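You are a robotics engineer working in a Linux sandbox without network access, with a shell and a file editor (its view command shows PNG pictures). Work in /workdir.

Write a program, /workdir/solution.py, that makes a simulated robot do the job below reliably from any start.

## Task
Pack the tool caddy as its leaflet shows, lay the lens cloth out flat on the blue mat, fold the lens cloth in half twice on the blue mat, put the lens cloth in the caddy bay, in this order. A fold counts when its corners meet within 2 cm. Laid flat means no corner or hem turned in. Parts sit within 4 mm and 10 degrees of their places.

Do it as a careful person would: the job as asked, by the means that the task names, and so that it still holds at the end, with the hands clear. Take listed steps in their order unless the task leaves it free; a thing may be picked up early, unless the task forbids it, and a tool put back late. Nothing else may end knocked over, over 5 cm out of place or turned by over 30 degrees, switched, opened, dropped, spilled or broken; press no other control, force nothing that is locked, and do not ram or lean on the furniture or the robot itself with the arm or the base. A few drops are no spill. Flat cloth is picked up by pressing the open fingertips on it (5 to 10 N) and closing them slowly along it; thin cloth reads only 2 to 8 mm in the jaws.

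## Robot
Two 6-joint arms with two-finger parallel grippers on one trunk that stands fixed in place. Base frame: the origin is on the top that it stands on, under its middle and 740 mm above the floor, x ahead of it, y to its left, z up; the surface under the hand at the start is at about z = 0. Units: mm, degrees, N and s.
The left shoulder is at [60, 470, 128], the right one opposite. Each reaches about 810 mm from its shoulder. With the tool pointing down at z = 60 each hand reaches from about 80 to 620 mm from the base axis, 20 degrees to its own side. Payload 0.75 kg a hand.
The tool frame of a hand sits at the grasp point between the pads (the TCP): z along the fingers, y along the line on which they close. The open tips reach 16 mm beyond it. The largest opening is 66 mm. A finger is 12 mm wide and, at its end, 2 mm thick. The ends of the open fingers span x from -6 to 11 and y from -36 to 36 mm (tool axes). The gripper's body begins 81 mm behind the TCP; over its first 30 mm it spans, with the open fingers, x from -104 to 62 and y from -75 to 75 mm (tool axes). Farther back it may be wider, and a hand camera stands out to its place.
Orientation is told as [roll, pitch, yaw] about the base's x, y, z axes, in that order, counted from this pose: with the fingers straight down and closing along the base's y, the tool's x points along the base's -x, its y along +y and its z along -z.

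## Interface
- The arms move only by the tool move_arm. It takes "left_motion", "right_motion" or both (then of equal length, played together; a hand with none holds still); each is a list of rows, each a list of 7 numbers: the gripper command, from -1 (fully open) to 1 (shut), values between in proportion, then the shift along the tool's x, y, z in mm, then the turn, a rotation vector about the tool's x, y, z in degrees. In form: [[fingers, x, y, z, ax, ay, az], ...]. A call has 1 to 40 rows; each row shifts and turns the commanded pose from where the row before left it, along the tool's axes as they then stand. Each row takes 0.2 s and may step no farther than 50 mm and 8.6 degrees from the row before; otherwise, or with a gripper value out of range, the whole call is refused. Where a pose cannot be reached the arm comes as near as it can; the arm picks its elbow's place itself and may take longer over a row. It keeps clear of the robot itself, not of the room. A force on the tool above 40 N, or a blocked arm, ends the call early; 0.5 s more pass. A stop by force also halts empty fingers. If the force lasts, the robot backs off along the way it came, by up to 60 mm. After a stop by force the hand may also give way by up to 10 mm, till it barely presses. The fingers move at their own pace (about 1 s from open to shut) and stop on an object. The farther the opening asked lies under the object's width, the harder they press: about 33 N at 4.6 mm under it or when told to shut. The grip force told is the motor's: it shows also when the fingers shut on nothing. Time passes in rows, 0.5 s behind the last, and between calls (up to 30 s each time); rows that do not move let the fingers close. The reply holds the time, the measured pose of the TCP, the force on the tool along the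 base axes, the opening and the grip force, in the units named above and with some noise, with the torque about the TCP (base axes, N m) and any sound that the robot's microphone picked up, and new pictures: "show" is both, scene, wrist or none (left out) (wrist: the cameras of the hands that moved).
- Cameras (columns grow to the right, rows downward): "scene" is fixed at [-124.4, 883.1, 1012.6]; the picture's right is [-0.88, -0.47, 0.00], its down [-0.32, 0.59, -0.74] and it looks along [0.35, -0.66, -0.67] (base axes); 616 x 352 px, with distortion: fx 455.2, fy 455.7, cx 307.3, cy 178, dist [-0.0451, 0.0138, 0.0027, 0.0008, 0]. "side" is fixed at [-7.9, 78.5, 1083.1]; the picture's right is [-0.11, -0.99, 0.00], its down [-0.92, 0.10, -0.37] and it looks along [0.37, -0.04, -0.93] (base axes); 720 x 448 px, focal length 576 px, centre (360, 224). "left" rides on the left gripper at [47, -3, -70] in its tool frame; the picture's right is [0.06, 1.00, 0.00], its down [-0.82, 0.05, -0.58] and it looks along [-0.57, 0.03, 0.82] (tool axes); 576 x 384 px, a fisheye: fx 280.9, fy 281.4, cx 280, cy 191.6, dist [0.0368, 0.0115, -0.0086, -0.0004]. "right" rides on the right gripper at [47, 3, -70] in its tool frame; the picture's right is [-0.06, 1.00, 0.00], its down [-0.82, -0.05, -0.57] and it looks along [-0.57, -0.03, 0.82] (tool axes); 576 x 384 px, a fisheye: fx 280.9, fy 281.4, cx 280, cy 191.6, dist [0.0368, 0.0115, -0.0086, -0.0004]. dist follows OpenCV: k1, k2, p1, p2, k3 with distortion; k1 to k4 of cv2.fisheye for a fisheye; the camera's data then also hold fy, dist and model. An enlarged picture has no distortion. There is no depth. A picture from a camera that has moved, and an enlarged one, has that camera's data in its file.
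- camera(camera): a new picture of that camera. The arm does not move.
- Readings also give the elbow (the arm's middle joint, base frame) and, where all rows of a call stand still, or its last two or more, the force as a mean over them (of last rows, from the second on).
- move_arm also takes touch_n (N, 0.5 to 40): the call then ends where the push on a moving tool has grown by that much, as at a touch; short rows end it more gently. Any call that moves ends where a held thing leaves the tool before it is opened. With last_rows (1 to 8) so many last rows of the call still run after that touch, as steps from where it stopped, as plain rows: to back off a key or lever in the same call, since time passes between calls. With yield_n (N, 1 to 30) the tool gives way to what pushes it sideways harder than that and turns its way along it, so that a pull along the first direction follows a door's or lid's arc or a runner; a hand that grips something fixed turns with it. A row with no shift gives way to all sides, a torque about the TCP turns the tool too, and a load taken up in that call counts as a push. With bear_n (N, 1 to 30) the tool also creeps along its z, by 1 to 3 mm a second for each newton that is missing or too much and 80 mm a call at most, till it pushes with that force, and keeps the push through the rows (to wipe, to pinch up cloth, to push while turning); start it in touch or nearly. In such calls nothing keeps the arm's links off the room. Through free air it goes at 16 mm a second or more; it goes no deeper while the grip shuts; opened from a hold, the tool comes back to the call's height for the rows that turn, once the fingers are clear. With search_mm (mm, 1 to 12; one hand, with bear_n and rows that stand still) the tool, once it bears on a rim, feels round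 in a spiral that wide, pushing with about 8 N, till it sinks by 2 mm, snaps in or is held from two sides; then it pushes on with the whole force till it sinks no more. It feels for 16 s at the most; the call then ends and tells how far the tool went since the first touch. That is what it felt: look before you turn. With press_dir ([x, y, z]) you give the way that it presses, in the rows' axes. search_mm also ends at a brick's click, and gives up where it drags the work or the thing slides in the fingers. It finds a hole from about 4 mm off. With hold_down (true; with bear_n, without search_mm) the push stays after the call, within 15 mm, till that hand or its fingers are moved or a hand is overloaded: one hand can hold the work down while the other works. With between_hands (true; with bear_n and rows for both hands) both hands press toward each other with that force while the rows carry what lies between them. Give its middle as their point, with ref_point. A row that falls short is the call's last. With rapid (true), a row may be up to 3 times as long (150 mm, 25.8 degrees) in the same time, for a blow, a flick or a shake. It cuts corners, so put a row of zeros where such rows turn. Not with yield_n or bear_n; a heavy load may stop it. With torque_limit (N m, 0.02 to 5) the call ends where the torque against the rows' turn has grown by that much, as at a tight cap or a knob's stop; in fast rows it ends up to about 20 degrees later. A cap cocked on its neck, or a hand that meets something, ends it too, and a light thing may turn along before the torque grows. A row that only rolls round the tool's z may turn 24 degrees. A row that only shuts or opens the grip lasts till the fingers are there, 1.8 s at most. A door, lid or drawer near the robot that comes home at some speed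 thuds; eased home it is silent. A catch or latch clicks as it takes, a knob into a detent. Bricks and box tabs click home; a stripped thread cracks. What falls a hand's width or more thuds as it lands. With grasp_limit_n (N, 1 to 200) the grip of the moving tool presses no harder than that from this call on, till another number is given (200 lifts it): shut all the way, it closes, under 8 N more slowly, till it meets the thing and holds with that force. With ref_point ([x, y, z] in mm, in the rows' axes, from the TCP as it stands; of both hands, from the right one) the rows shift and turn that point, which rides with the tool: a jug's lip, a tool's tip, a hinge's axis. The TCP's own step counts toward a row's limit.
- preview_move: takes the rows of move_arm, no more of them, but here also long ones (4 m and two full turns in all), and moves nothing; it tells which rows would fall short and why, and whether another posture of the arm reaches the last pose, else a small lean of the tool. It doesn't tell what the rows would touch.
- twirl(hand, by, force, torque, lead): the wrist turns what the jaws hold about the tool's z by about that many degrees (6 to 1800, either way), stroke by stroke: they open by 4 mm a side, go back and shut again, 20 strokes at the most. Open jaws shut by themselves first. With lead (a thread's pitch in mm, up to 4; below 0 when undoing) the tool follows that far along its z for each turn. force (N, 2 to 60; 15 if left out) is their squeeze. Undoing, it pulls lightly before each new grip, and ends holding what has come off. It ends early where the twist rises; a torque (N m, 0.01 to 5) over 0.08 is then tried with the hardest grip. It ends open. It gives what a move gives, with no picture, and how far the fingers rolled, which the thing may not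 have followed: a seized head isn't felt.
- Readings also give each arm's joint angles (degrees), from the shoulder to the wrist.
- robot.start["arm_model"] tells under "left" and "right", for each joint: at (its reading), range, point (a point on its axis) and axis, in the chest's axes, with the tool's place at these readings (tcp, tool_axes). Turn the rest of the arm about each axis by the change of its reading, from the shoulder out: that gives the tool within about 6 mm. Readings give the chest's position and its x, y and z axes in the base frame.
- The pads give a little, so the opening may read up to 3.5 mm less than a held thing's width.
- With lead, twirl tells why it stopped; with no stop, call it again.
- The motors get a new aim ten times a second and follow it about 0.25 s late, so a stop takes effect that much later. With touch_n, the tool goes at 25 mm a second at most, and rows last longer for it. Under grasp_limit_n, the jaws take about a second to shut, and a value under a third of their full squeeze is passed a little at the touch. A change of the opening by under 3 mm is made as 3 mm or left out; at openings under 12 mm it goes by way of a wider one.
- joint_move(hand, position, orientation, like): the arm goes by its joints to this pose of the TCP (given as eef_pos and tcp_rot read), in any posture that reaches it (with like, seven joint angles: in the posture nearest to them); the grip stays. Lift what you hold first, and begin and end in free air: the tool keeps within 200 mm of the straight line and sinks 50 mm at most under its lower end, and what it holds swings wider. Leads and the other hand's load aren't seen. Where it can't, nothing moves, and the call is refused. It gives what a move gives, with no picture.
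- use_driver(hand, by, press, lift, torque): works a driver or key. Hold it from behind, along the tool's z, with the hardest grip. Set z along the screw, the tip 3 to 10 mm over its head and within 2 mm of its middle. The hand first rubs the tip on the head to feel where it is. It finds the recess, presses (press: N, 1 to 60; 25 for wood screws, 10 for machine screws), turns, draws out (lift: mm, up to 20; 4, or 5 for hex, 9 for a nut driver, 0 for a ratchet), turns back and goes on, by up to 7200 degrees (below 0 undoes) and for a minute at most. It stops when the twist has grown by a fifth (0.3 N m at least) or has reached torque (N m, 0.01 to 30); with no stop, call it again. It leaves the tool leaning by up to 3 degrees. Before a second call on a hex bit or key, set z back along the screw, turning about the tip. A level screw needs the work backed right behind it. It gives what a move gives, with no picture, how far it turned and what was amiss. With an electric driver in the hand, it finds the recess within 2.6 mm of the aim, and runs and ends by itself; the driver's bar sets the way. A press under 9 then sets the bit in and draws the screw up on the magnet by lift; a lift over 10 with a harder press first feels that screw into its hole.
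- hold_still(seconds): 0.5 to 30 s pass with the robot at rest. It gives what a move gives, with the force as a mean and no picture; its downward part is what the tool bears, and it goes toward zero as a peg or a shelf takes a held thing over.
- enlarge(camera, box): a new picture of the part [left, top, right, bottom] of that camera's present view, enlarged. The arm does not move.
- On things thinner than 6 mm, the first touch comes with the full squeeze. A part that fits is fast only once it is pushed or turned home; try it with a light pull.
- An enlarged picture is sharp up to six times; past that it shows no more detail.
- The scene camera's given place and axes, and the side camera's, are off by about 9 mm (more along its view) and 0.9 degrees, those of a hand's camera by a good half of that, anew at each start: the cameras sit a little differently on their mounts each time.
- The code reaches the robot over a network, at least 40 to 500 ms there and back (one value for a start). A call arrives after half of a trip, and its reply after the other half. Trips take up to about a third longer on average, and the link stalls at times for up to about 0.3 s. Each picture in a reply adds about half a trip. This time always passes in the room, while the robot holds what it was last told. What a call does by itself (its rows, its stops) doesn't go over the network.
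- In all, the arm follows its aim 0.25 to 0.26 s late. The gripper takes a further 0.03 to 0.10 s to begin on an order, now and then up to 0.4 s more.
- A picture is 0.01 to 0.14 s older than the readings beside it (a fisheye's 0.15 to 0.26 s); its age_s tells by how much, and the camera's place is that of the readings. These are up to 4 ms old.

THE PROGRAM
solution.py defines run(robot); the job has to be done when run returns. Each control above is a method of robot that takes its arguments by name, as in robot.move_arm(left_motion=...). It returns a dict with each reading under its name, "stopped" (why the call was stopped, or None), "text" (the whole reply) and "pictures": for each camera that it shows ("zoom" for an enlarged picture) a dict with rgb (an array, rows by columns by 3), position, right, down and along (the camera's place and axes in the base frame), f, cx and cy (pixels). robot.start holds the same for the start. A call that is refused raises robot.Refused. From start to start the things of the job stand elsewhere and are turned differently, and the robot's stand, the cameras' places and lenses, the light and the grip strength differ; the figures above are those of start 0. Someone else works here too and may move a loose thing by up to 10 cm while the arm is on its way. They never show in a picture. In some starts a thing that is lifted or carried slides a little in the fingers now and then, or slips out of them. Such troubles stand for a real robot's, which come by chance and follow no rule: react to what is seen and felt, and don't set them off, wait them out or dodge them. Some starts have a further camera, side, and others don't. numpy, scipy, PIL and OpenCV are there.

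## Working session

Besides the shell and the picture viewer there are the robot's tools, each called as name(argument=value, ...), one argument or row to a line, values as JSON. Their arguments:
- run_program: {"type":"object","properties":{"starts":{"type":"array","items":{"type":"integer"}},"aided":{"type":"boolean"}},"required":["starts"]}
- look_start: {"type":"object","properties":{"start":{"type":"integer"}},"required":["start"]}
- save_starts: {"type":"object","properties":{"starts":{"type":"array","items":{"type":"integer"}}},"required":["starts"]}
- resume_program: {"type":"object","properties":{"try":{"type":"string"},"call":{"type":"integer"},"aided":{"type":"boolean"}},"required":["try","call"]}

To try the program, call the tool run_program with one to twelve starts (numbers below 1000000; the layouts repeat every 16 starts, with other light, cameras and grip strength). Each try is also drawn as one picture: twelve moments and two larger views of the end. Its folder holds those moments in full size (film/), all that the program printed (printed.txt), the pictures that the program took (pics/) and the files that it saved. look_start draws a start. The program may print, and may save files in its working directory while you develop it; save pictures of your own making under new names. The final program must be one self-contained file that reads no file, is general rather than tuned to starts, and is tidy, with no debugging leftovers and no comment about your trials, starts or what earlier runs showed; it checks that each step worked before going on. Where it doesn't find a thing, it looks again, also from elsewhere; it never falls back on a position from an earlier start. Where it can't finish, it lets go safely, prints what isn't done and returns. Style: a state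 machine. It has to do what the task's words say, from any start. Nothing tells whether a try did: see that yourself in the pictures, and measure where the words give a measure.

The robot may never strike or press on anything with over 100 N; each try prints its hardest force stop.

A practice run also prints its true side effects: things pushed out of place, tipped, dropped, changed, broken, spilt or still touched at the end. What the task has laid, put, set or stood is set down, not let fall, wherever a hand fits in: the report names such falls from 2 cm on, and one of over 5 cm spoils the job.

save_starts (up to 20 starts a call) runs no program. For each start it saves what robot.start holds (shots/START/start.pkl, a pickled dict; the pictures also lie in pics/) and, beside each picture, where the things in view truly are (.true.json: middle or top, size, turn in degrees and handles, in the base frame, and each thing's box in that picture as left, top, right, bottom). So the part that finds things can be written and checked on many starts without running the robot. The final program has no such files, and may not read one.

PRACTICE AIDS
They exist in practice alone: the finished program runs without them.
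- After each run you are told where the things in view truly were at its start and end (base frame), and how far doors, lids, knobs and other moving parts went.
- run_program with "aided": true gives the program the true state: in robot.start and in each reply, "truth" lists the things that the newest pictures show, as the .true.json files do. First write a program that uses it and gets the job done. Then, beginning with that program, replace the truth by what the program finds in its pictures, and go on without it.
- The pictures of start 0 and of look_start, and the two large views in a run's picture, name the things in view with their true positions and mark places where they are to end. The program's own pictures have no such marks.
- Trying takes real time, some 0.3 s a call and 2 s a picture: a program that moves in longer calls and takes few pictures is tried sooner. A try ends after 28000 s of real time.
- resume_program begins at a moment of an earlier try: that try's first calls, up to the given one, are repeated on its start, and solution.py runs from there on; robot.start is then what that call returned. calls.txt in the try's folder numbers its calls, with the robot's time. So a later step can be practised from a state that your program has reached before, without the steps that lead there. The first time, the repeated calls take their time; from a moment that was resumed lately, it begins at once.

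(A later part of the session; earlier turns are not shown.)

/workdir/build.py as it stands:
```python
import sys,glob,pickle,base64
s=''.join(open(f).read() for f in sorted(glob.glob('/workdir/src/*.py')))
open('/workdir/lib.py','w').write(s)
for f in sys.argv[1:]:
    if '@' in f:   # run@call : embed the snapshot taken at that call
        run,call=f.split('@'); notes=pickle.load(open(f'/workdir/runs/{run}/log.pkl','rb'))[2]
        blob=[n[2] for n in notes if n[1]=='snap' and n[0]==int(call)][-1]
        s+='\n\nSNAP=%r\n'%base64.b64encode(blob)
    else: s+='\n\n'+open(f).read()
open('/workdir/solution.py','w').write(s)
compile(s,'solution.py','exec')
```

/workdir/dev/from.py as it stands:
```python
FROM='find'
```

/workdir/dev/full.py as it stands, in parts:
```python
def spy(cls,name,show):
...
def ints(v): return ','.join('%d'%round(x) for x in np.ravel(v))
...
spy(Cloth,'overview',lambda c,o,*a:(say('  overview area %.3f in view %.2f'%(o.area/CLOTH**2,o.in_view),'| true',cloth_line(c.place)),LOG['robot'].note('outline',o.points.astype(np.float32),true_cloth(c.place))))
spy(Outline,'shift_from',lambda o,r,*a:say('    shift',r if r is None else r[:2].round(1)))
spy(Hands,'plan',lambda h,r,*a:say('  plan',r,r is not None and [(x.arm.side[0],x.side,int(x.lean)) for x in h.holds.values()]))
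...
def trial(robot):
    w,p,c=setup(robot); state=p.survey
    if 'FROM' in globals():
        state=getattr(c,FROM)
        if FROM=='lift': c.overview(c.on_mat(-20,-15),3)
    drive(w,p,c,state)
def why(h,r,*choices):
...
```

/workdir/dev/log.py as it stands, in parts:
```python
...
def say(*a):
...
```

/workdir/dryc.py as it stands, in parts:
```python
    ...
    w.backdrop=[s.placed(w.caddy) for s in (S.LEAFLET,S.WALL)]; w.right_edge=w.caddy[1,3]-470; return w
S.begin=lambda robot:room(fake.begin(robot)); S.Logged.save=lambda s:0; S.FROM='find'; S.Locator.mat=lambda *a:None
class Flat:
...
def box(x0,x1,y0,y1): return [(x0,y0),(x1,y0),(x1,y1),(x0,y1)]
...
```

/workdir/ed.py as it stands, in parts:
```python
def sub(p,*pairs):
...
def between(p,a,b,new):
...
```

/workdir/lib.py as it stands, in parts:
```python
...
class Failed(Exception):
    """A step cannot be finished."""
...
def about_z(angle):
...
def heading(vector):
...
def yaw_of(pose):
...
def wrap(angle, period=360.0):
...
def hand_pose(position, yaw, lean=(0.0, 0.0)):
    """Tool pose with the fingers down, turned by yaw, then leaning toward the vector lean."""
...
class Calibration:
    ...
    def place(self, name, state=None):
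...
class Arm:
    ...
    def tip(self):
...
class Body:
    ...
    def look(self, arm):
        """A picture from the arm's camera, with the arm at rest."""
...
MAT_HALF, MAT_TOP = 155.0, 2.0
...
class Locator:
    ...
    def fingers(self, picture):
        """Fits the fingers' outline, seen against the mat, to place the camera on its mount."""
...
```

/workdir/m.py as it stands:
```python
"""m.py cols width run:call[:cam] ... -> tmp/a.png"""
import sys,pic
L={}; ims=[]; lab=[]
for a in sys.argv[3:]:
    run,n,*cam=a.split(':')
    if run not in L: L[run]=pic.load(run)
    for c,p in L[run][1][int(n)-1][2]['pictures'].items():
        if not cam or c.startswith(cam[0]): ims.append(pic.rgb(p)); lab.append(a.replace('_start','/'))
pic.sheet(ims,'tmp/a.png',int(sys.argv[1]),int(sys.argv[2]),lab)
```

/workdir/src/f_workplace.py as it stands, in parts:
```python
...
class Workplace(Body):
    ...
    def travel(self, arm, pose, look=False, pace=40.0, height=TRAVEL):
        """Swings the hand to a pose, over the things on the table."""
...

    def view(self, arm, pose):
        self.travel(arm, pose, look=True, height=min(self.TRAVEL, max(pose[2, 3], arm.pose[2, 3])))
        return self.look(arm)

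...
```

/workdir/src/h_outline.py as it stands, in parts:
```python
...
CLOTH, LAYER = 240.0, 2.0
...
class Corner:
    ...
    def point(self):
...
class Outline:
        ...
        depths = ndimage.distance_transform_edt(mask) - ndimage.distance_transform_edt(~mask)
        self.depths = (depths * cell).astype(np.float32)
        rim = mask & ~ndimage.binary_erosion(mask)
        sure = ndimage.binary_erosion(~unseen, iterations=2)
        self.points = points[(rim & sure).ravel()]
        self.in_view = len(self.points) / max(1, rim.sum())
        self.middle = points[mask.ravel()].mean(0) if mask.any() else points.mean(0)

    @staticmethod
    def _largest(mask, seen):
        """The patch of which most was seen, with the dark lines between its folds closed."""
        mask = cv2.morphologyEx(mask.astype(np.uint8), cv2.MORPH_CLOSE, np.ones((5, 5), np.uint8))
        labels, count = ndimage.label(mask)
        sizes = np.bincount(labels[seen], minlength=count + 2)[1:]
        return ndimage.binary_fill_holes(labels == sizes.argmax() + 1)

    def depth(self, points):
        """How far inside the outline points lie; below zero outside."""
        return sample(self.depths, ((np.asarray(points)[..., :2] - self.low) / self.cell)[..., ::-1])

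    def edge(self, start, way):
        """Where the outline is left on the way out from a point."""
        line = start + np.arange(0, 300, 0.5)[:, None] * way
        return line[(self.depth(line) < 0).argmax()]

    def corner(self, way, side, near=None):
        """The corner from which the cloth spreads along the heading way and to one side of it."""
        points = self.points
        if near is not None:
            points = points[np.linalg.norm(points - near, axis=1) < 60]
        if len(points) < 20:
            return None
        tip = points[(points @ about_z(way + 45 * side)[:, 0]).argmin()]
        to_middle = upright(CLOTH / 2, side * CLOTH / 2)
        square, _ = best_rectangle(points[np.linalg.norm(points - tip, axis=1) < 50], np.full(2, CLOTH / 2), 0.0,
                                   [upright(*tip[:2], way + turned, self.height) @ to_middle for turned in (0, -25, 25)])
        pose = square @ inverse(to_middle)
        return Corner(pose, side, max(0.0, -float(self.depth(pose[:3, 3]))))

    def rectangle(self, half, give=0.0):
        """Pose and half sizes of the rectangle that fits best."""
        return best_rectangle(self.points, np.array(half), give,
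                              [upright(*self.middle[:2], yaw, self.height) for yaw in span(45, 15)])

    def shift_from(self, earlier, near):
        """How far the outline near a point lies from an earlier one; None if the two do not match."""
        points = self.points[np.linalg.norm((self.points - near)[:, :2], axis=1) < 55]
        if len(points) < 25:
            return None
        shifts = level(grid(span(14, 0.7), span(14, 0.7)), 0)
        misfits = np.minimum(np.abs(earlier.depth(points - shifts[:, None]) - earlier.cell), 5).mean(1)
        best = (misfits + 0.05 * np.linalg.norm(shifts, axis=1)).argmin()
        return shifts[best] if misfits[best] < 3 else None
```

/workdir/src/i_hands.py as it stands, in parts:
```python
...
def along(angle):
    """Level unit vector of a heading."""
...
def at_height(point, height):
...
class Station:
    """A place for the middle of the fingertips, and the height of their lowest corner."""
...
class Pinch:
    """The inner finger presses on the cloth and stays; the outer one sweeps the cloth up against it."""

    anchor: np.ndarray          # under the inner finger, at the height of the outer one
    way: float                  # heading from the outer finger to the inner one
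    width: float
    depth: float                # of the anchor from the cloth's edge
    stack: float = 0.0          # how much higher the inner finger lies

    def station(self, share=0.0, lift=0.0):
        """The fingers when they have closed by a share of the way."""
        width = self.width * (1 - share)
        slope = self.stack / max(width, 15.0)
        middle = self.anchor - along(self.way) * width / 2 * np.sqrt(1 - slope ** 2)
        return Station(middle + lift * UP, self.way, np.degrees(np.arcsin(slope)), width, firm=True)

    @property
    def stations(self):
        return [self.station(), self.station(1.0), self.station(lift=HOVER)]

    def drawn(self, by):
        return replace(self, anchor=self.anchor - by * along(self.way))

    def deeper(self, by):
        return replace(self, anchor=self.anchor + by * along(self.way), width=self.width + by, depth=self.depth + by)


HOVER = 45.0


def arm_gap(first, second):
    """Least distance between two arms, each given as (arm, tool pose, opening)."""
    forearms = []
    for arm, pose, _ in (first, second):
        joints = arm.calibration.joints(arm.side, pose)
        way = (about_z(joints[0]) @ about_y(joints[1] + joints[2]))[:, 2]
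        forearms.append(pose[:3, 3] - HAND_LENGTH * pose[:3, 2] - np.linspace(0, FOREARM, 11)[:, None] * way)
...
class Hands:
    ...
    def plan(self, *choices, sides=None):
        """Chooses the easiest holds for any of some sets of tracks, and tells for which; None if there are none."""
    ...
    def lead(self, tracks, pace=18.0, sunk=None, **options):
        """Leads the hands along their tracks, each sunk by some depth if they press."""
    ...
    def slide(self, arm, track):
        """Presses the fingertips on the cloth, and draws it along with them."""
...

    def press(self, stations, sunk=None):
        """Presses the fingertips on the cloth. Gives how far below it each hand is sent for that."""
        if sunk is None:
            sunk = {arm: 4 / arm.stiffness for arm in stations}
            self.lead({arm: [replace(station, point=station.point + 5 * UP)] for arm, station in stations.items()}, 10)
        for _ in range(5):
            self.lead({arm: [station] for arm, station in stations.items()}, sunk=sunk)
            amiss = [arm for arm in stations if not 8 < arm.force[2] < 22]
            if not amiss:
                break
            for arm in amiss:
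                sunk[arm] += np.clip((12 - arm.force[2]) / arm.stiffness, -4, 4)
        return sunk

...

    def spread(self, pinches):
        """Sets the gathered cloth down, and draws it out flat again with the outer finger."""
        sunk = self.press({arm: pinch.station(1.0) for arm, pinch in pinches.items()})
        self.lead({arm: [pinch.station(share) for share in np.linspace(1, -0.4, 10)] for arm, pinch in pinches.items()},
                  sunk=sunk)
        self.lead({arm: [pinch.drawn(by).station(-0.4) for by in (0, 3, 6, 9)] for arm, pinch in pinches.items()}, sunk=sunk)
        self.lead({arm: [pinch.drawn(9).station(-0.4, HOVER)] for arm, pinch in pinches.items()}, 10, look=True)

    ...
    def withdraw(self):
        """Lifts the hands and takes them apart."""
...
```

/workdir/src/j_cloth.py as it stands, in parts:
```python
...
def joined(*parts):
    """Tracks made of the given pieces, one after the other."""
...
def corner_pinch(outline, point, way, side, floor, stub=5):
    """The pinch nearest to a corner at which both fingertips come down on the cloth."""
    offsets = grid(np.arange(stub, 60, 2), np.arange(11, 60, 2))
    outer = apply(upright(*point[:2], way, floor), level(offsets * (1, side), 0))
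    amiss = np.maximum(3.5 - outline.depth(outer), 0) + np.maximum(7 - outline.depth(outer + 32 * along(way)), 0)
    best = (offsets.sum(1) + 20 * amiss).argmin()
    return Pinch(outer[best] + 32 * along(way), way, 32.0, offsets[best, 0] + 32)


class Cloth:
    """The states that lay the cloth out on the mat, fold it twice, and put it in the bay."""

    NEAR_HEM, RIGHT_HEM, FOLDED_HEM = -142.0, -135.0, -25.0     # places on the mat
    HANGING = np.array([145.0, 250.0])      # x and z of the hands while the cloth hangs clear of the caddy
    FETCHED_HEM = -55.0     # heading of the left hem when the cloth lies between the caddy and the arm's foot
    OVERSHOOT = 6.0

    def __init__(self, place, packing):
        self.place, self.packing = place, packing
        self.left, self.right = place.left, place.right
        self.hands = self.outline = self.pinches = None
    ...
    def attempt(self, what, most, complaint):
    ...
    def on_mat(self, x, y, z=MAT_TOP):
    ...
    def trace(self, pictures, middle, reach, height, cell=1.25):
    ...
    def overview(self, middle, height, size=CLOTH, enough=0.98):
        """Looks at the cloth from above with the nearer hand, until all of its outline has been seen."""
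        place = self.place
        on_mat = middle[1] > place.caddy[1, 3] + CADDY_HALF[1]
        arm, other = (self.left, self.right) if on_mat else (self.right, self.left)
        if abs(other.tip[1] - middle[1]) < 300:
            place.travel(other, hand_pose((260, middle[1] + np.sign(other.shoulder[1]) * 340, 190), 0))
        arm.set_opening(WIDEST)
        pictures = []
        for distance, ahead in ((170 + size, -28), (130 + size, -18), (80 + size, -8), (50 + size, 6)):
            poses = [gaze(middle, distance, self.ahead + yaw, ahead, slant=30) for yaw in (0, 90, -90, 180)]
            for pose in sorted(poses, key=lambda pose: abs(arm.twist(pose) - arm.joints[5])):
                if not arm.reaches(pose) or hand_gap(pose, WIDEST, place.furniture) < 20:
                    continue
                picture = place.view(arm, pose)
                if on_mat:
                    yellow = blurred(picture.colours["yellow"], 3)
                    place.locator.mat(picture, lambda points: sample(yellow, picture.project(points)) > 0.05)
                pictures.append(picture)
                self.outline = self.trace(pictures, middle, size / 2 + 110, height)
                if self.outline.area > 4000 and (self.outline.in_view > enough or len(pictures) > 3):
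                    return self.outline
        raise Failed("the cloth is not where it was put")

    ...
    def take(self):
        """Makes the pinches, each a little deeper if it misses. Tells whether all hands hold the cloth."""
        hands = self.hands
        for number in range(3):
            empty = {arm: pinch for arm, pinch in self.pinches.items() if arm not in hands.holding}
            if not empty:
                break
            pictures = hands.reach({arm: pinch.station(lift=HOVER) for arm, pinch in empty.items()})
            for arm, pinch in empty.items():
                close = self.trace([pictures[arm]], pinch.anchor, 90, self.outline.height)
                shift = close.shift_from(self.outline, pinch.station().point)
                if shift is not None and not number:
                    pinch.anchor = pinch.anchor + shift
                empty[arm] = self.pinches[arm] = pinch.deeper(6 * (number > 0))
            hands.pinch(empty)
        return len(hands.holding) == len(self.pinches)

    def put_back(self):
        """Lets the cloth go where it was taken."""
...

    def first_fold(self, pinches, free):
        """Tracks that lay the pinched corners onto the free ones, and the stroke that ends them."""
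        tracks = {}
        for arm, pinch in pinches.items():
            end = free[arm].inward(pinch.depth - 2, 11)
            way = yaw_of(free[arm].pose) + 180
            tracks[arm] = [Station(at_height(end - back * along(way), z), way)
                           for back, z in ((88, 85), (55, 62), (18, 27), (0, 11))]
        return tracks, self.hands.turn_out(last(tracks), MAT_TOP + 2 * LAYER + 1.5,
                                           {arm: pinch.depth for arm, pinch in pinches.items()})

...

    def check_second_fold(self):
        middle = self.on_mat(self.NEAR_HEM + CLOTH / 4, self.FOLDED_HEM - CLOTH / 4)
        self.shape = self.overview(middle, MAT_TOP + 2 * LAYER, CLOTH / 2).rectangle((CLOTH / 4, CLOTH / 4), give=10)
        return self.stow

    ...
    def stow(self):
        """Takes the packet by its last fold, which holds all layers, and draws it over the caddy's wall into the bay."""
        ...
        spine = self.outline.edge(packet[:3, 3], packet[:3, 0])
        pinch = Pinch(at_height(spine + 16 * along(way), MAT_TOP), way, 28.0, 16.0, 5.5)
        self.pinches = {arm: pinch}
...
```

```bash
cd /workdir; grep -v why runs/027_start1/say.txt | cut -c1-220
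```

```text
[4]   overview area 0.975 in view 1.00 | true 474,201,3 238,198,6 222,-45,4 458,-29,4 open 0.95 top 20
[4]   plan 0 [('l', 1, 20)]
[6]     lead l 449,-24,47 o0.0 F-2,2,-2 | 474,201,3 238,198,6 222,-45,4 458,-29,4 open 0.95 top 20
[10] dragged 474,200,3 238,198,6 222,-45,4 465,-49,4 open 0.99 top 9 sides 236,244,243,249
[14]   overview area 1.016 in view 1.00 | true 474,200,3 238,198,6 222,-45,4 465,-49,4 open 0.99 top 9
[14]   plan 0 [('r', -1, 12), ('l', -1, 0)]
[14] == variant air
[17]     lead r 452,-27,50 o31.8 F-5,-6,-3 l 233,-26,49 o32.1 F-3,4,0 | 474,200,3 238,198,6 222,-45,4 465,-49,4 open 0.99 top 9
[17]     shift [ 2.8 -1.4]
[17]     shift [-0.7 -1.4]
[21]     press r d8.0 F15 off 2,4,2 l d6.9 F14 off 0,-1,1
[23]   call move_arm stopped: stopped in row 5 (left hand): the held thing left the tool; the commanded pose is now the 
[23]     lead r 457,-9,23 o2.1 F-6,-8,-2 l 233,-12,17 o0.0 F1,0,1 | 475,197,3 238,198,6 228,-40,5 465,-16,10 open 0.94 top 31
[23]     pinch r at 455,-11,2 G37 o2.1 l at 235,-10,2 G37 o0.0
[25]     lead l 232,-25,47 o32.1 F1,-2,0 | 475,197,3 238,198,6 228,-40,5 465,-16,11 open 0.94 top 31
[25]     shift [0.7 2.1]
[27]     press l d3.2 F12 off -1,-1,1
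[29]     lead l 233,-4,19 o1.8 F0,2,-1 | 474,197,3 236,195,6 229,-3,24 465,-16,12 open 0.89 top 37
[29]     pinch l at 235,-4,2 G43 o1.8
[31]     lead r 455,-21,22 o2.1 F-5,-6,-2 l 235,-9,20 o1.8 F-1,4,-2 | 476,191,3 237,195,6 232,-9,25 463,-28,9 open 0.91 top 38
[33]     lead r 453,-27,47 o31.2 F0,-1,-1 l 234,-24,47 o37.8 F1,0,-1 | 476,191,3 237,194,6 226,-27,3 464,-34,3 open 0.94 top 15
[33] result air 476,191,3 237,194,6 226,-27,3 464,-34,3 open 0.94 top 15 sides 238,221,238,225
[33]   corner right 465,-33,3 missing 0.9
[33]   corner left 214,-20,3 missing 11.1
[33] == variant spread
[34]     lead r 450,-10,53 o31.2 F0,1,1 l 230,0,46 o31.8 F1,-4,-1 | 476,191,3 237,194,6 226,-27,3 464,-34,3 open 0.94 top 15
[36]     press r d4.2 F12 off 0,0,2 l d2.9 F12 off 0,1,1
[38]     lead r 453,6,23 o2.1 F-6,-7,-1 l 231,16,17 o1.8 F1,-3,-1 | 477,188,3 239,189,6 225,-14,3 464,0,10 open 0.83 top 33
[38]     pinch r at 452,5,2 G37 o2.1 l at 230,17,2 G37 o1.8
[39]     lead r 453,-5,21 o2.1 F4,5,0 l 231,8,20 o1.8 F-1,3,0 | 479,183,3 240,189,6 228,4,3 464,-11,8 open 0.83 top 31
[43]     press r d8.2 F19 off 1,1,2 l d6.8 F19 off 0,-1,1
[46]     lead r 451,-26,52 o45.3 F-5,-6,-3 l 229,-15,48 o45.6 F0,-1,0 | 479,183,3 240,189,6 229,-22,3 460,-55,3 open 0.90 top 19
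[46] result spread 479,183,3 240,189,6 229,-22,3 460,-55,3 open 0.90 top 19 sides 239,211,233,239
[46]   corner right 461,-52,3 missing 0.2
[46]   corner left 232,-35,3 missing 1.8
[46] == variant air+dab
[47]     lead r 451,-30,48 o32.4 F1,0,1 l 245,-11,47 o31.8 F1,-4,1 | 479,183,3 240,189,6 229,-22,3 460,-55,3 open 0.90 top 19
[49]     press r d4.0 F9 off 0,1,2 l d3.1 F13 off 1,-1,1
[51]     lead r 451,-12,18 o1.8 F6,7,0 l 245,4,17 o1.8 F3,-6,0 | 478,184,3 239,186,6 230,10,6 463,-18,4 open 0.83 top 31
[51]     pinch r at 451,-14,2 G37 o1.8 l at 245,4,2 G39 o1.8
[52]     lead r 451,-26,24 o1.8 F-2,-2,-1 l 247,-5,20 o1.8 F0,2,0 | 477,183,3 239,186,6 231,1,10 463,-32,10 open 0.86 top 34
[55]     press r d3.9 F12 off 2,1,2 l d3.1 F15 off 1,-1,1
[56]     lead r 451,-31,48 o30.3 F0,0,-1 l 245,-12,47 o32.7 F1,-3,0 | 477,183,3 238,184,6 230,0,3 464,-38,3 open 0.87 top 27
[56] result air+dab 477,183,3 238,184,6 230,0,3 464,-38,3 open 0.87 top 27 sides 239,184,237,221
[56]   corner right 465,-36,3 missing 1.6
[56]   corner left 213,-6,3 missing 15.1
[56] == variant inner
[57]     lead r 455,-16,44 o30.3 F1,1,-2 l 232,15,47 o32.7 F-2,4,-1 | 477,183,3 238,184,6 230,0,3 464,-38,3 open 0.87 top 27
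[59]     press r d4.1 F13 off 0,1,2 l d2.7 F10 off 1,-1,1
[61]     lead r 456,2,19 o2.1 F1,1,0 l 235,29,17 o1.8 F1,-4,0 | 474,185,3 236,178,6 234,-1,3 464,-1,5 open 0.80 top 35
[61]     pinch r at 456,1,2 G37 o2.1 l at 234,30,2 G37 o1.8
[62]     lead r 456,-7,20 o2.1 F-6,-6,-2 l 231,21,20 o1.8 F-1,1,-1 | 474,185,3 236,178,6 233,2,3 464,-10,6 open 0.82 top 35
[64]     press r d4.2 F9 off -20,-30,2 l d2.7 F15 off -1,-1,2
[66]     lead r 455,-13,49 o31.2 F3,4,0 l 234,15,47 o31.5 F1,-4,0 | 483,162,3 243,180,6 228,2,4 450,-16,3 open 0.84 top 25
[66] result inner 483,162,3 243,180,6 228,2,4 450,-16,3 open 0.84 top 25 sides 241,179,223,181
[66]   corner right 464,-35,3 missing 5.1
[66]   corner left 225,-26,3 missing 2.9
```

```bash
cd /workdir && python3 m.py 3 1728 025_start1:65:left 025_start1:68 025_start1:57:left 027_start1:10 027_start1:33:right 027_start1:46:right
```

```text
(no output)
```

View /workdir/tmp/a.png

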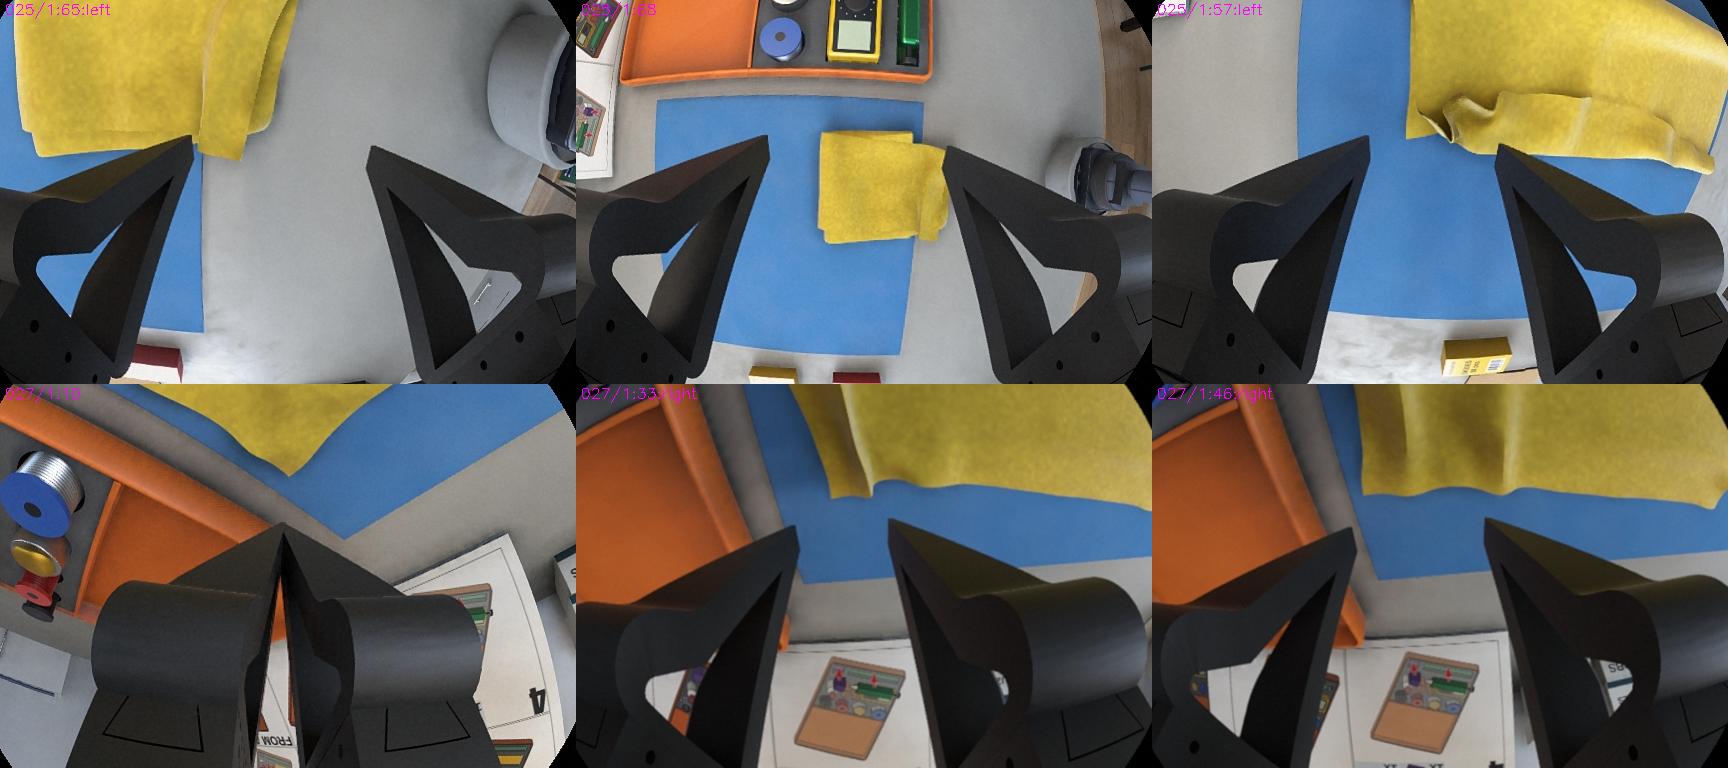

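```bash
cd /workdir
python3 - <<'E'
from ed import *
sub('src/i_hands.py',
("""    depth: float                # of the anchor from the cloth's edge
    stack: float = 0.0          # how much higher the inner finger lies
""","""    depth: float                # of the anchor from the cloth's edge
    aside: float = 0.0          # how far to the left of a corner it lies, if it is near one
    stack: float = 0.0          # how much higher the inner finger lies

    @classmethod
    def near(cls, corner, way, width, depth, aside, stack=0.0):
        return cls(corner, way, width, depth, aside, stack).moved_to(corner, way)

    def moved_to(self, corner, way):
        return replace(self, anchor=corner + about_z(way) @ (self.depth, self.aside, 0), way=way)

    def margins(self, outline):
        \"\"\"The depth and the place aside that this pinch has on an outline.\"\"\"
        inward, left = along(self.way), along(self.way + 90)
        depth = (self.anchor - outline.edge(self.anchor, -inward)) @ inward
        if not self.aside:
            return np.array([depth, 0.0])
        middle = self.anchor - inward * min(self.width, depth) / 2
        return np.array([depth, (middle - outline.edge(middle, -np.sign(self.aside) * left)) @ left])

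    def fitted(self, outline):
        \"\"\"The same pinch on a new outline; None if the cloth is no longer about there.\"\"\"
        pinch = replace(self, anchor=self.anchor + np.sign(self.aside) * 8 * along(self.way + 90))
        for _ in range(3):
            if outline.depth(pinch.anchor) < 0:
                return None
            shift = (self.depth, self.aside) - pinch.margins(outline)
            pinch = replace(pinch, anchor=pinch.anchor + about_z(self.way)[:, :2] @ shift)
        return pinch if np.linalg.norm(pinch.anchor - self.anchor) < 25 else None
"""),
("""        return replace(self, anchor=self.anchor + by * along(self.way), width=self.width + by, depth=self.depth + by)
""","""        return replace(self, anchor=self.anchor + by * along(self.way), width=self.width + by, depth=self.depth + by)
"""),
("""    def press(self, stations, sunk=None):""","""    def nudge(self, start, shift):
        \"\"\"Draws a point of the cloth along with shut fingers. Tells whether a hand could get there.\"\"\"
        choices = [{arm: [Station(point, heading(start - arm.shoulder) + 90, firm=True) for point in (start, start + shift)]}
                   for arm in (self.place.left, self.place.right)]
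        number = self.plan(*choices)
        if number is None:
            return False
        (arm, track), = choices[number].items()
        self.place.make_room(arm, start)
        self.slide(arm, track)
        return True

    def press(self, stations, sunk=None):"""),
)
between('src/i_hands.py','    def spread(self, pinches):','    @property\n    def holding','''    def spread(self, pinches, by=1.2):
        """Sets the gathered cloth down, and draws it out flat again with the outer finger."""
        sunk = self.press({arm: pinch.station(1.0) for arm, pinch in pinches.items()})
        self.lead({arm: [pinch.station(share) for share in np.linspace(1, 1 - by, 10)] for arm, pinch in pinches.items()},
                  sunk=sunk)
        self.lead({arm: [pinch.station(1 - by, HOVER)] for arm, pinch in pinches.items()}, 10, look=True)

''')
sub('src/f_workplace.py',("""    def view(self, arm, pose):""","""    def make_room(self, arm, point):
        \"\"\"Takes the other hand out of the way of one that is to work at a point.\"\"\"
        other = self.left if arm is self.right else self.right
        if abs(other.tip[1] - point[1]) < 300:
            self.travel(other, hand_pose((260, point[1] + np.sign(other.shoulder[1]) * 340, 190), 0))

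    def view(self, arm, pose):"""))
sub('src/j_cloth.py',
("""        arm, other = (self.left, self.right) if on_mat else (self.right, self.left)
        if abs(other.tip[1] - middle[1]) < 300:
            place.travel(other, hand_pose((260, middle[1] + np.sign(other.shoulder[1]) * 340, 190), 0))
""","""        arm = self.left if on_mat else self.right
        place.make_room(arm, middle)
"""),
("""    return Pinch(outer[best] + 32 * along(way), way, 32.0, offsets[best, 0] + 32)
""","""    pinch = Pinch(outer[best] + 32 * along(way), way, 32.0, stub + 32, side)
    pinch.depth, pinch.aside = pinch.margins(outline)
    return pinch
"""),
("""                close = self.trace([pictures[arm]], pinch.anchor, 90, self.outline.height)
                shift = close.shift_from(self.outline, pinch.station().point)
                if shift is not None and not number:
                    pinch.anchor = pinch.anchor + shift
                empty[arm] = self.pinches[arm] = pinch.deeper(6 * (number > 0))
""","""                close = self.trace([pictures[arm]], pinch.anchor, 90, self.outline.height)
                pinch = pinch.deeper(4 * (number > 0)).fitted(close)
                if pinch is None:
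                    return False
                empty[arm] = self.pinches[arm] = pinch
"""),
("Pinch(at_height(spine + 16 * along(way), MAT_TOP), way, 28.0, 16.0, 5.5)","Pinch(at_height(spine + 18 * along(way), MAT_TOP), way, 30.0, 18.0, stack=5.5)"),
)
between('src/j_cloth.py','    def first_fold(self, pinches, free):','    def check_second_fold','''    @staticmethod
    def zigzag(ends):
        """Tracks that hang the cloth up, that lay half of it down, and that bring the held hem back over the free one."""
        hang, out, back = {}, {}, {}
        for arm, end in ends.items():
            length = CLOTH - end.depth
            places = ((-5, length + 22), (12, length - 3), (70, length - 55), (125, length - 105), (150, 70), (122, 58),
                      (end.depth + 45, 42), (end.depth + 10, 30), (end.depth - 7, 22))
            track = [Station(at_height(end.drawn(end.depth - inward).anchor, z), end.way) for inward, z in places]
            hang[arm], out[arm], back[arm] = track[:1], track[1:-2], track[-2:]
        return hang, out, back

    def double(self, choices, overshoot):
        """Folds the cloth in half. Each choice gives the hands their pinches, and those pinches' places at the end."""
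        hands = self.hands
        plans = []
        for pinches, ends in choices:
            rising = {arm: [Station(at_height(pinch.anchor + 10 * along(pinch.way), 70), pinch.way)]
                      for arm, pinch in pinches.items()}
            plans.append((rising, joined({arm: pinch.stations for arm, pinch in pinches.items()}, rising,
                                         *self.zigzag(ends), {arm: end.stations for arm, end in ends.items()})))
        number = hands.plan(*(tracks for _, tracks in plans))
        if number is None:
            raise Failed("the cloth's hem is out of reach")
        self.pinches, ends = choices[number]
        if not self.take():
            self.put_back()
            return False
        hang, out, _ = self.zigzag(ends)
        hands.lead(joined(plans[number][0], hang), 22, look=True)
        hands.lead(out, 18, look=True)
        self.under = {}
        for arm, end in ends.items():
            near = end.anchor - about_z(end.way) @ (end.depth, end.aside, 0)
            seen = self.trace([self.place.look(arm)], near, 100, self.outline.height).corner(end.way, np.sign(end.aside), near)
            self.under[arm] = near if seen is None else at_height(seen.point, near[2])
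        way = end.way + wrap(heading(np.subtract(*self.under.values())) + 90 - end.way, 180)
        ends = {arm: self.pinches[arm].moved_to(corner - overshoot * along(way), way) for arm, corner in self.under.items()}
        hands.lead(self.zigzag(ends)[2], 14, look=True)
        hands.spread({arm: replace(end, stack=0.0) for arm, end in ends.items()})
        hands.withdraw()
        return True

    def fold_once(self):
        """Takes the right hem by its corners, and lays the cloth down in two layers."""
        self.attempt("fold once", 4, "the cloth could not be folded")
        outline = self.outline
        way = yaw_of(outline.rectangle((CLOTH / 2, CLOTH / 2))[0]) + 90
        pinches = [corner_pinch(outline, outline.corner(way, side).point, way, side, MAT_TOP, 8) for side in (-1, 1)]
        ends = [pinch.moved_to(self.on_mat(self.NEAR_HEM + x, self.RIGHT_HEM, MAT_TOP + LAYER), self.ahead + 90)
                for pinch, x in zip(pinches, (3, CLOTH))]
        choices = [(dict(zip(arms, pinches)), dict(zip(arms, ends))) for arms in itertools.permutations((self.left, self.right))]
        return self.check_first_fold if self.double(choices, 4) else self.inspect

    def check_first_fold(self):
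        outline = self.overview(self.on_mat(self.NEAR_HEM + CLOTH / 2, self.RIGHT_HEM + CLOTH / 4), MAT_TOP + LAYER)
        self.shape = outline.rectangle((CLOTH / 2, CLOTH / 4), give=10)
        return self.fold_twice

    def fold_twice(self):
        """Takes both layers at the near end, and lays the strip down in two layers again."""
        self.attempt("fold twice", 4, "the cloth could not be folded a second time")
        strip, half = self.shape
        way = yaw_of(strip)
        pinches, ends = {}, {}
        for arm, side in ((self.left, -1), (self.right, 1)):
            corner = at_height(self.outline.corner(way, side).point, MAT_TOP)
            pinches[arm] = Pinch.near(corner, way, 42.0, 30.0, 12.0 * side, 3.0)
            y = self.RIGHT_HEM + (1 - side) * half[1]
            ends[arm] = pinches[arm].moved_to(self.on_mat(self.PACKET_HEM, y, MAT_TOP + 2 * LAYER), self.ahead)
        return self.check_second_fold if self.double([(pinches, ends)], self.OVERSHOOT) else self.check_first_fold

''')
sub('src/j_cloth.py',("NEAR_HEM, RIGHT_HEM, FOLDED_HEM = -142.0, -135.0, -25.0 ","NEAR_HEM, RIGHT_HEM, PACKET_HEM = -135.0, -130.0, -90.0 "),
("self.on_mat(self.NEAR_HEM + CLOTH / 4, self.FOLDED_HEM - CLOTH / 4)","self.on_mat(self.PACKET_HEM + CLOTH / 4, self.RIGHT_HEM + CLOTH / 4)"))
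sub('dev/full.py',("spy(Outline,'shift_from',lambda o,r,*a:say('    shift',r if r is None else r[:2].round(1)))","spy(Pinch,'fitted',lambda q,r,*a:say('    fitted',r if r is None else (r.anchor-q.anchor)[:2].round(1),'G%.0f aside %.0f'%(q.depth,q.aside)))\nspy(Cloth,'double',lambda c,r,*a:say('    under',*[ints(p) for p in c.under.values()]))"),
("        if FROM=='lift': c.overview(c.on_mat(-20,-15),3)","        if FROM=='lift': c.overview(c.on_mat(-20,-15),3)\n        if FROM=='fold_twice': state=c.check_first_fold"))
E
grep -n "side" src/h_outline.py | head; cat ed.py
```

```text
9:    """Pose and half sizes of the rectangle, near a given one, whose sides meet most of the points.
38:    side: int               # the other hem runs to the left of that (1) or to the right (-1)
46:        return apply(self.pose, (along, across * self.side, 0))
86:        """How far inside the outline points lie; below zero outside."""
94:    def corner(self, way, side, near=None):
95:        """The corner from which the cloth spreads along the heading way and to one side of it."""
101:        tip = points[(points @ about_z(way + 45 * side)[:, 0]).argmin()]
102:        to_middle = upright(CLOTH / 2, side * CLOTH / 2)
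106:        return Corner(pose, side, max(0.0, -float(self.depth(pose[:3, 3]))))
def sub(p,*pairs):
    s=open(p).read()
    for a,b in pairs:
        assert s.count(a)==1,(p,a,s.count(a)); s=s.replace(a,b)
    open(p,'w').write(s)
def between(p,a,b,new):
    s=open(p).read(); i=s.index(a); j=s.index(b,i) if b else len(s)
    open(p,'w').write(s[:i]+new+s[j:])
```

```bash
cd /workdir && python3 - <<'E'
from ed import *
between('dryc.py',"    elif 'inspect' in names or","    if 'fetch' in names: c.slid","""    elif 'inspect' in names or 'lift' in names or 'fold_once' in names or 'smooth' in names: poly=box(x,x+240,m+c.RIGHT_HEM,m+c.RIGHT_HEM+240)
    elif 'check_first_fold' in names or 'fold_twice' in names and 'take' in names: poly=box(x,x+242,m+c.RIGHT_HEM,m+c.RIGHT_HEM+119)
    elif 'check_bay' in names: poly=box(420,540,m-340,m-220)
    else: poly=box(370+c.PACKET_HEM,490+c.PACKET_HEM,m+c.RIGHT_HEM,m+c.RIGHT_HEM+119)
""")
E
echo "FROM='inspect'" > dev/from.py; sed -i "s/S.FROM='find'/S.FROM=os.environ.get('FROM','find')/" dryc.py; python3 build.py dev/log.py dev/full.py && FROM=inspect timeout 550 python3 dryc.py 1 7 0; for s in 1 7 0; do grep -E "plan|<<|FAILED|Error|why|line" tmp/dry$s.txt | cut -c1-200; done
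```

```text
===== 1
{} 172
===== 7
{} 170
===== 0
FAILED the folded cloth is out of reach
{} 125
[1] << inspect lacking -1.2 t=7 cpu=0.2
[1]   plan 0 [('l', 1, 0), ('r', -1, 20)]
[19] << fold_once  t=52 cpu=1.5
[22] << check_first_fold shape 356,19 0.0 [241.2 118.8] t=66 cpu=0.1
[22]   plan 0 [('l', 1, -16), ('r', -1, -12)]
[40] << fold_twice  t=115 cpu=2.0
[42] << check_second_fold shape 340,19 -0.0 [120.  118.8] t=123 cpu=0.1
[42]   plan 0 [('r', -1, 20)]
[54] << stow  t=161 cpu=0.2
[56] << check_bay  t=172 cpu=0.1
[1] << inspect lacking -1.2 t=4 cpu=0.1
[1]   plan 1 [('r', 1, -4), ('l', -1, 12)]
[18] << fold_once  t=53 cpu=1.2
[20] << check_first_fold shape 356,69 0.0 [241.2 118.8] t=65 cpu=0.1
[20]   plan 0 [('l', 1, -12), ('r', -1, -16)]
[38] << fold_twice  t=113 cpu=1.6
[40] << check_second_fold shape 340,69 -0.0 [120.  118.8] t=121 cpu=0.1
[40]   plan 0 [('r', -1, 32)]
[52] << stow  t=159 cpu=0.2
[54] << check_bay  t=170 cpu=0.1
[1] << inspect lacking -1.2 t=7 cpu=0.1
[1]   plan 1 [('r', 1, -20), ('l', -1, 4)]
[19] << fold_once  t=57 cpu=0.9
[21] << check_first_fold shape 356,119 0.0 [241.2 118.8] t=69 cpu=0.1
[21]   plan 0 [('l', 1, -28), ('r', 1, 20)]
[40] << fold_twice  t=117 cpu=1.7
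[42] << check_second_fold shape 340,119 -0.0 [120.  118.8] t=125 cpu=0.1
[42]   plan None False
[42]   why right 1 room reach -40..-40 -24..-16 -40..-16 reach -40..40 -40..40
[42]   why right -1 40..40 reach reach 16..40 16..40 -4..40 -40..40 -40..40
[42]   why pts 398,119,2 383,119,2 398,119,47 428,116,22 473,99,28 467,51,45 487,6,52 487,-44,48
[42] FAILED the folded cloth is out of reach
```

```bash
cd /workdir && python3 build.py dev/log.py dev/full.py dev/from.py 027_start1@14; sed -n 230,232p runs/027_start1/calls.txt
```

```text
230 705.9 s move_arm
231 707.8 s move_arm
232 711.9 s move_arm
```

resume_program(
  try="027_start1",
  call=231,
  aided=true,
)

```text
start 1: the program ran to its end; ended at 855 s after 55 calls; force stops 1, the hardest at 40 N; side effects: sc cloth is still touched; picture: runs/028_start1/film.png
truly, at the start (base frame, mm): solder pump middle [423.0, -408.0, 11.0], turned -97.0 degrees; tip pack middle [538.0, -457.0, 17.0], turned 162.0 degrees; pocket multimeter middle [241.0, -380.0, 15.0], turned -46.0 degrees; meter battery middle [639.0, -443.0, 24.0], turned -21.0 degrees; meter battery middle [577.0, -504.0, 24.0], turned -34.0 degrees; flux bottle middle [545.0, -391.0, 39.0], turned -72.0 degrees; solder spool middle [342.0, -369.0, 15.0], turned 3.0 degrees; tip cleaner middle [347.0, -437.0, 14.0], turned 28.0 degrees; wire spool middle [484.0, -615.0, 17.0], turned 62.0 degrees; wire spool middle [668.0, -599.0, 17.0], turned -53.0 degrees; lens cloth middle [302.0, -583.0, 9.0], its own corners [[179.0, -535.0, 1.0], [191.0, -646.0, 1.0], [429.0, -610.0, 1.0], [415.0, -529.0, 1.0]], 42% lying open; blue mat top [370.0, 90.0, 2.0], turned -90.0 degrees; caddy bay top [482.0, -190.0, 7.0], turned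 -90.0 degrees; brown mailer right back ear middle [401.0, 452.0, 2.0], turned to 0.0 degrees (shut 90.0, open 0.0); brown mailer right outer wall middle [320.0, 443.0, 2.0], turned to -0.0 degrees (shut 90.0, open 0.0); brown mailer right lid wing middle [485.0, 462.0, 2.0], turned to 0.0 degrees (shut 90.0, open 0.0)
truly, at the end (base frame, mm): solder pump middle [238.0, -167.0, 23.0], turned -90.0 degrees; tip pack middle [239.0, -268.0, 29.0], turned -90.0 degrees; pocket multimeter middle [293.0, -139.0, 27.0], turned -90.0 degrees; meter battery middle [293.0, -200.0, 36.0], turned -90.0 degrees; meter battery middle [294.0, -232.0, 36.0], turned 90.0 degrees; flux bottle middle [295.0, -268.0, 51.0], turned -23.0 degrees; solder spool middle [362.0, -114.0, 27.0], turned 34.0 degrees; tip cleaner middle [362.0, -169.0, 26.0], turned 57.0 degrees; wire spool middle [361.0, -220.0, 29.0], turned 133.0 degrees; wire spool middle [363.0, -267.0, 29.0], turned -2.0 degrees; lens cloth middle [328.0, 36.0, 10.0], its own corners [[309.0, -20.0, 3.0], [363.0, 115.0, 5.0], [304.0, -15.0, 5.0], [280.0, -28.0, 3.0]], 23% lying open; blue mat top [370.0, 90.0, 2.0], turned -90.0 degrees; caddy bay top [482.0, -190.0, 7.0], turned -90.0 degrees; tool caddy middle [392.0, -190.0, 14.0], turned -90.0 degrees; relay box middle [270.0, 295.0, 11.0], turned -90.0 degrees; diode box middle [380.0, 295.0, 11.0], turned -86.0 degrees
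truly, parts that move: brown mailer right back ear turns from 90 (shut) to 0 (open) degrees: 0 at the start, 0 to 0 on the way, 0 at the end; brown mailer right outer wall turns from 90 (shut) to 0 (open) degrees: -0 at the start, -0 to -0 on the way, -0 at the end; brown mailer right lid wing turns from 90 (shut) to 0 (open) degrees: 0 at the start, 0 to 0 on the way, 0 at the end
, in call
    r=getattr(self._robot,name)(**kw)
           ~~~~~~~~~~~~^^
Refused: row 6 steps farther than a row can; nothing moved
```

```bash
cd /workdir; grep -v why runs/028_start1/say.txt | cut -c1-200
```

```text
[0] >> inspect
[3]   overview area 1.016 in view 1.00 | true 474,200,3 238,198,6 222,-45,4 465,-49,4 open 0.99 top 9
[3] << inspect lacking 7.6 t=721 cpu=1.3
[3] >> fold_once
[3]   plan 0 [('l', 1, 0), ('r', -1, 20)]
[6]     lead l 233,-21,49 o32.1 F0,-2,0 r 454,-26,48 o31.8 F0,-1,-1 | 474,200,3 238,198,6 222,-45,4 465,-49,4 open 0.99 top 9
[6]     fitted [-0.1 -2. ] G40 aside -13
[6]     fitted [1.  0.5] G43 aside 10
[9]     press l d6.9 F17 off 0,-2,1 r d4.0 F11 off 1,0,2
[11]   call move_arm stopped: stopped in row 4 (left hand): the held thing left the tool; the commanded pose is now the 
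[11]     lead l 237,-7,18 o0.0 F0,0,0 r 454,-6,21 o1.8 F-3,-5,-1 | 474,199,3 238,198,6 229,-39,3 466,-10,7 open 0.94 top 28
[11]     pinch l at 236,-7,2 G40 o0.0 r at 454,-7,2 G42 o1.8
[13]     lead l 234,-23,46 o32.1 F-1,1,-1 | 474,199,3 238,198,6 229,-39,3 466,-10,7 open 0.94 top 29
[13]     fitted [0.7 5.5] G44 aside -13
[15]     press l d3.1 F12 off 0,-1,1
[17]     lead l 235,1,18 o1.8 F2,-2,-1 | 473,199,3 237,195,6 226,-9,11 466,-10,8 open 0.86 top 29
[17]     pinch l at 236,2,2 G44 o1.8
[19]     lead l 253,-44,221 o1.8 F1,-3,2 r 467,-43,225 o1.8 F3,4,3 | 486,-59,11 254,-47,9 245,-54,214 481,-46,210 open 0.14 top 232
[20]     lead l 254,46,43 o1.8 F-1,2,-1 r 466,50,45 o1.8 F4,5,0 | 486,-50,7 251,-50,3 246,37,35 479,49,32 open 0.61 top 54
[21]     lead l 264,-16,21 o1.8 F-1,1,-1 r 476,-20,24 o1.8 F-4,-6,-1 | 487,-50,7 251,-50,3 255,-26,13 488,-23,9 open 0.47 top 32
[25]     press l d10.7 F18 off 2,-3,0 r d8.3 F15 off 1,0,0
[27]     lead l 265,-33,48 o42.9 F3,-7,0 r 476,-32,54 o39.0 F2,2,0 | 487,-51,5 251,-50,3 264,-59,3 485,-57,6 open 0.48 top 25
[28]     under 252,-49,4 485,-50,4
[28] << fold_once  t=782 cpu=1.7
[28] >> check_first_fold
[32]   overview area 0.473 in view 1.00 | true 487,-51,5 251,-50,3 264,-59,3 485,-57,6 open 0.48 top 25
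[32] << check_first_fold shape 362,9 0.1 [248.  110.1] t=801 cpu=1.4
[32] >> fold_twice
[32]   plan 0 [('l', 1, -28), ('r', -1, -4)]
[35]     lead l 242,44,50 o42.0 F-1,0,-2 r 267,-47,49 o42.0 F0,-4,-2 | 487,-51,5 251,-50,3 264,-59,3 485,-57,6 open 0.48 top 25
[35]     fitted [-0.  4.] G30 aside -12
[35]     fitted [-6. -1.] G30 aside 12
[39]     press l d5.7 F20 off 0,0,1 r d6.0 F12 off 1,1,1
[40]   call move_arm stopped: stopped in row 3 (left hand): the force on the tool passed its limit at 40 N (the readings
[42]     press l d12.0 F9 off 2,-5,3 r d11.3 F12 off -2,6,2
[45]     lead l 267,48,20 o1.5 F1,-2,0 r 280,-48,21 o1.2 F-1,0,0 | 487,-51,5 252,-33,3 281,-49,9 485,-56,6 open 0.45 top 37
[45]     pinch l at 265,48,2 G30 o1.5 r at 281,-47,2 G30 o1.2
[46]     lead l 275,59,232 o1.5 F2,-3,1 r 277,-27,232 o1.2 F1,3,2 | 315,-21,3 222,112,142 269,-30,224 294,-37,3 open 0.18 top 243
[47]     lead l 357,61,44 o1.5 F2,-1,-1 r 359,-27,42 o1.2 F-2,-3,-2 | 310,-18,3 366,123,3 352,-26,30 283,-29,3 open 0.28 top 60
[48]   call move_arm stopped: stopped in row 7 (right hand): the held thing left the tool; the commanded pose is now the
[48]     lead l 312,46,32 o1.5 F0,0,0 r 286,-14,28 o0.0 F-1,-2,0 | 310,-18,3 364,115,6 313,-20,8 284,-29,3 open 0.24 top 42
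[54]     press l d6.5 F8 off 1,-1,0 r d8.8 F15 off 2,1,-2
[54] Traceback (most recent call last):
  File "solution.py", line 2602, in run
    try: trial(robot)
         ~~~~~^^^^^^^
  File "solution.py", line 2676, in trial
    drive(w,p,c,state)
    ~~~~~^^^^^^^^^^^^^
  File "solution.py", line 2646, in drive
    try: state=state()
               ~~~~~^^
  File "solution.py", line 2515, in fold_twice
    return self.check_second_fold if self.double([(pinches, ends)], self.OVERSHOOT) else self.check_first_fold
                                     ~~~~~~~~~~~^^^^^^^^^^^^^^^^^^^^^^^^^^^^^^^^^^^
  File "solution.py", line 2610, in g
    r=f(self,*a,**k)
  File "solution.py", line 2484, in double
    hands.spread({arm: replace(end, stack=0.0) for arm, end in ends.items()})
    ~~~~~~~~~~~~^^^^^^^^^^^^^^^^^^^^^^^^^^^^^^^^^^^^^^^^^^^^^^^^^^^^^^^^^^^^^
  File "solution.py", line 2200, in spread
    self.lead({arm: [pinch.station(share) for share in np.linspace(1, 1 - by, 10)] for arm, pinch in pinches.items()},
    ~~~~~~~~~^^^^^^^^^^^^^^^^^^^^^^^^^^^^^^^^^^^^^^^^^^^^^^^^^^^^^^^^^^^^^^^^^^^^^^^^^^^^^^^^^^^^^^^^^^^^^^^^^^^^^^^^^
              sunk=sunk)
              ^^^^^^^^^^
  File "solution.py", line 2610, in g
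    r=f(self,*a,**k)
  File "solution.py", line 2138, in lead
    return self.place.follow({arm: path[1:] for arm, path in paths.items()}, free=not sunk,
           ~~~~~~~~~~~~~~~~~^^^^^^^^^^^^^^^^^^^^^^^^^^^^^^^^^^^^^^^^^^^^^^^^^^^^^^^^^^^^^^^
                             grips={arm: values[1:] for arm, values in grips.items()}, **options)
                             ^^^^^^^^^^^^^^^^^^^^^^^^^^^^^^^^^^^^^^^^^^^^^^^^^^^^^^^^^^^^^^^^^^^^
  File "solution.py", line 833, in follow
    done = self.play({arm: arm.aims(poses, free) for arm, poses in paths.items()}, look, **options)
  File "solution.py", line 814, in play
    self.take(self.robot.move_arm(**call, **options))
              ~~~~~~~~~~~~~~~~~~~^^^^^^^^^^^^^^^^^^^
  File "solution.py", line 2567, in call
    r=getattr(self._robot,name)(**kw)
           ~~~~~~~~~~~~^^
Refused: row 6 steps farther than a row can; nothing moved
```

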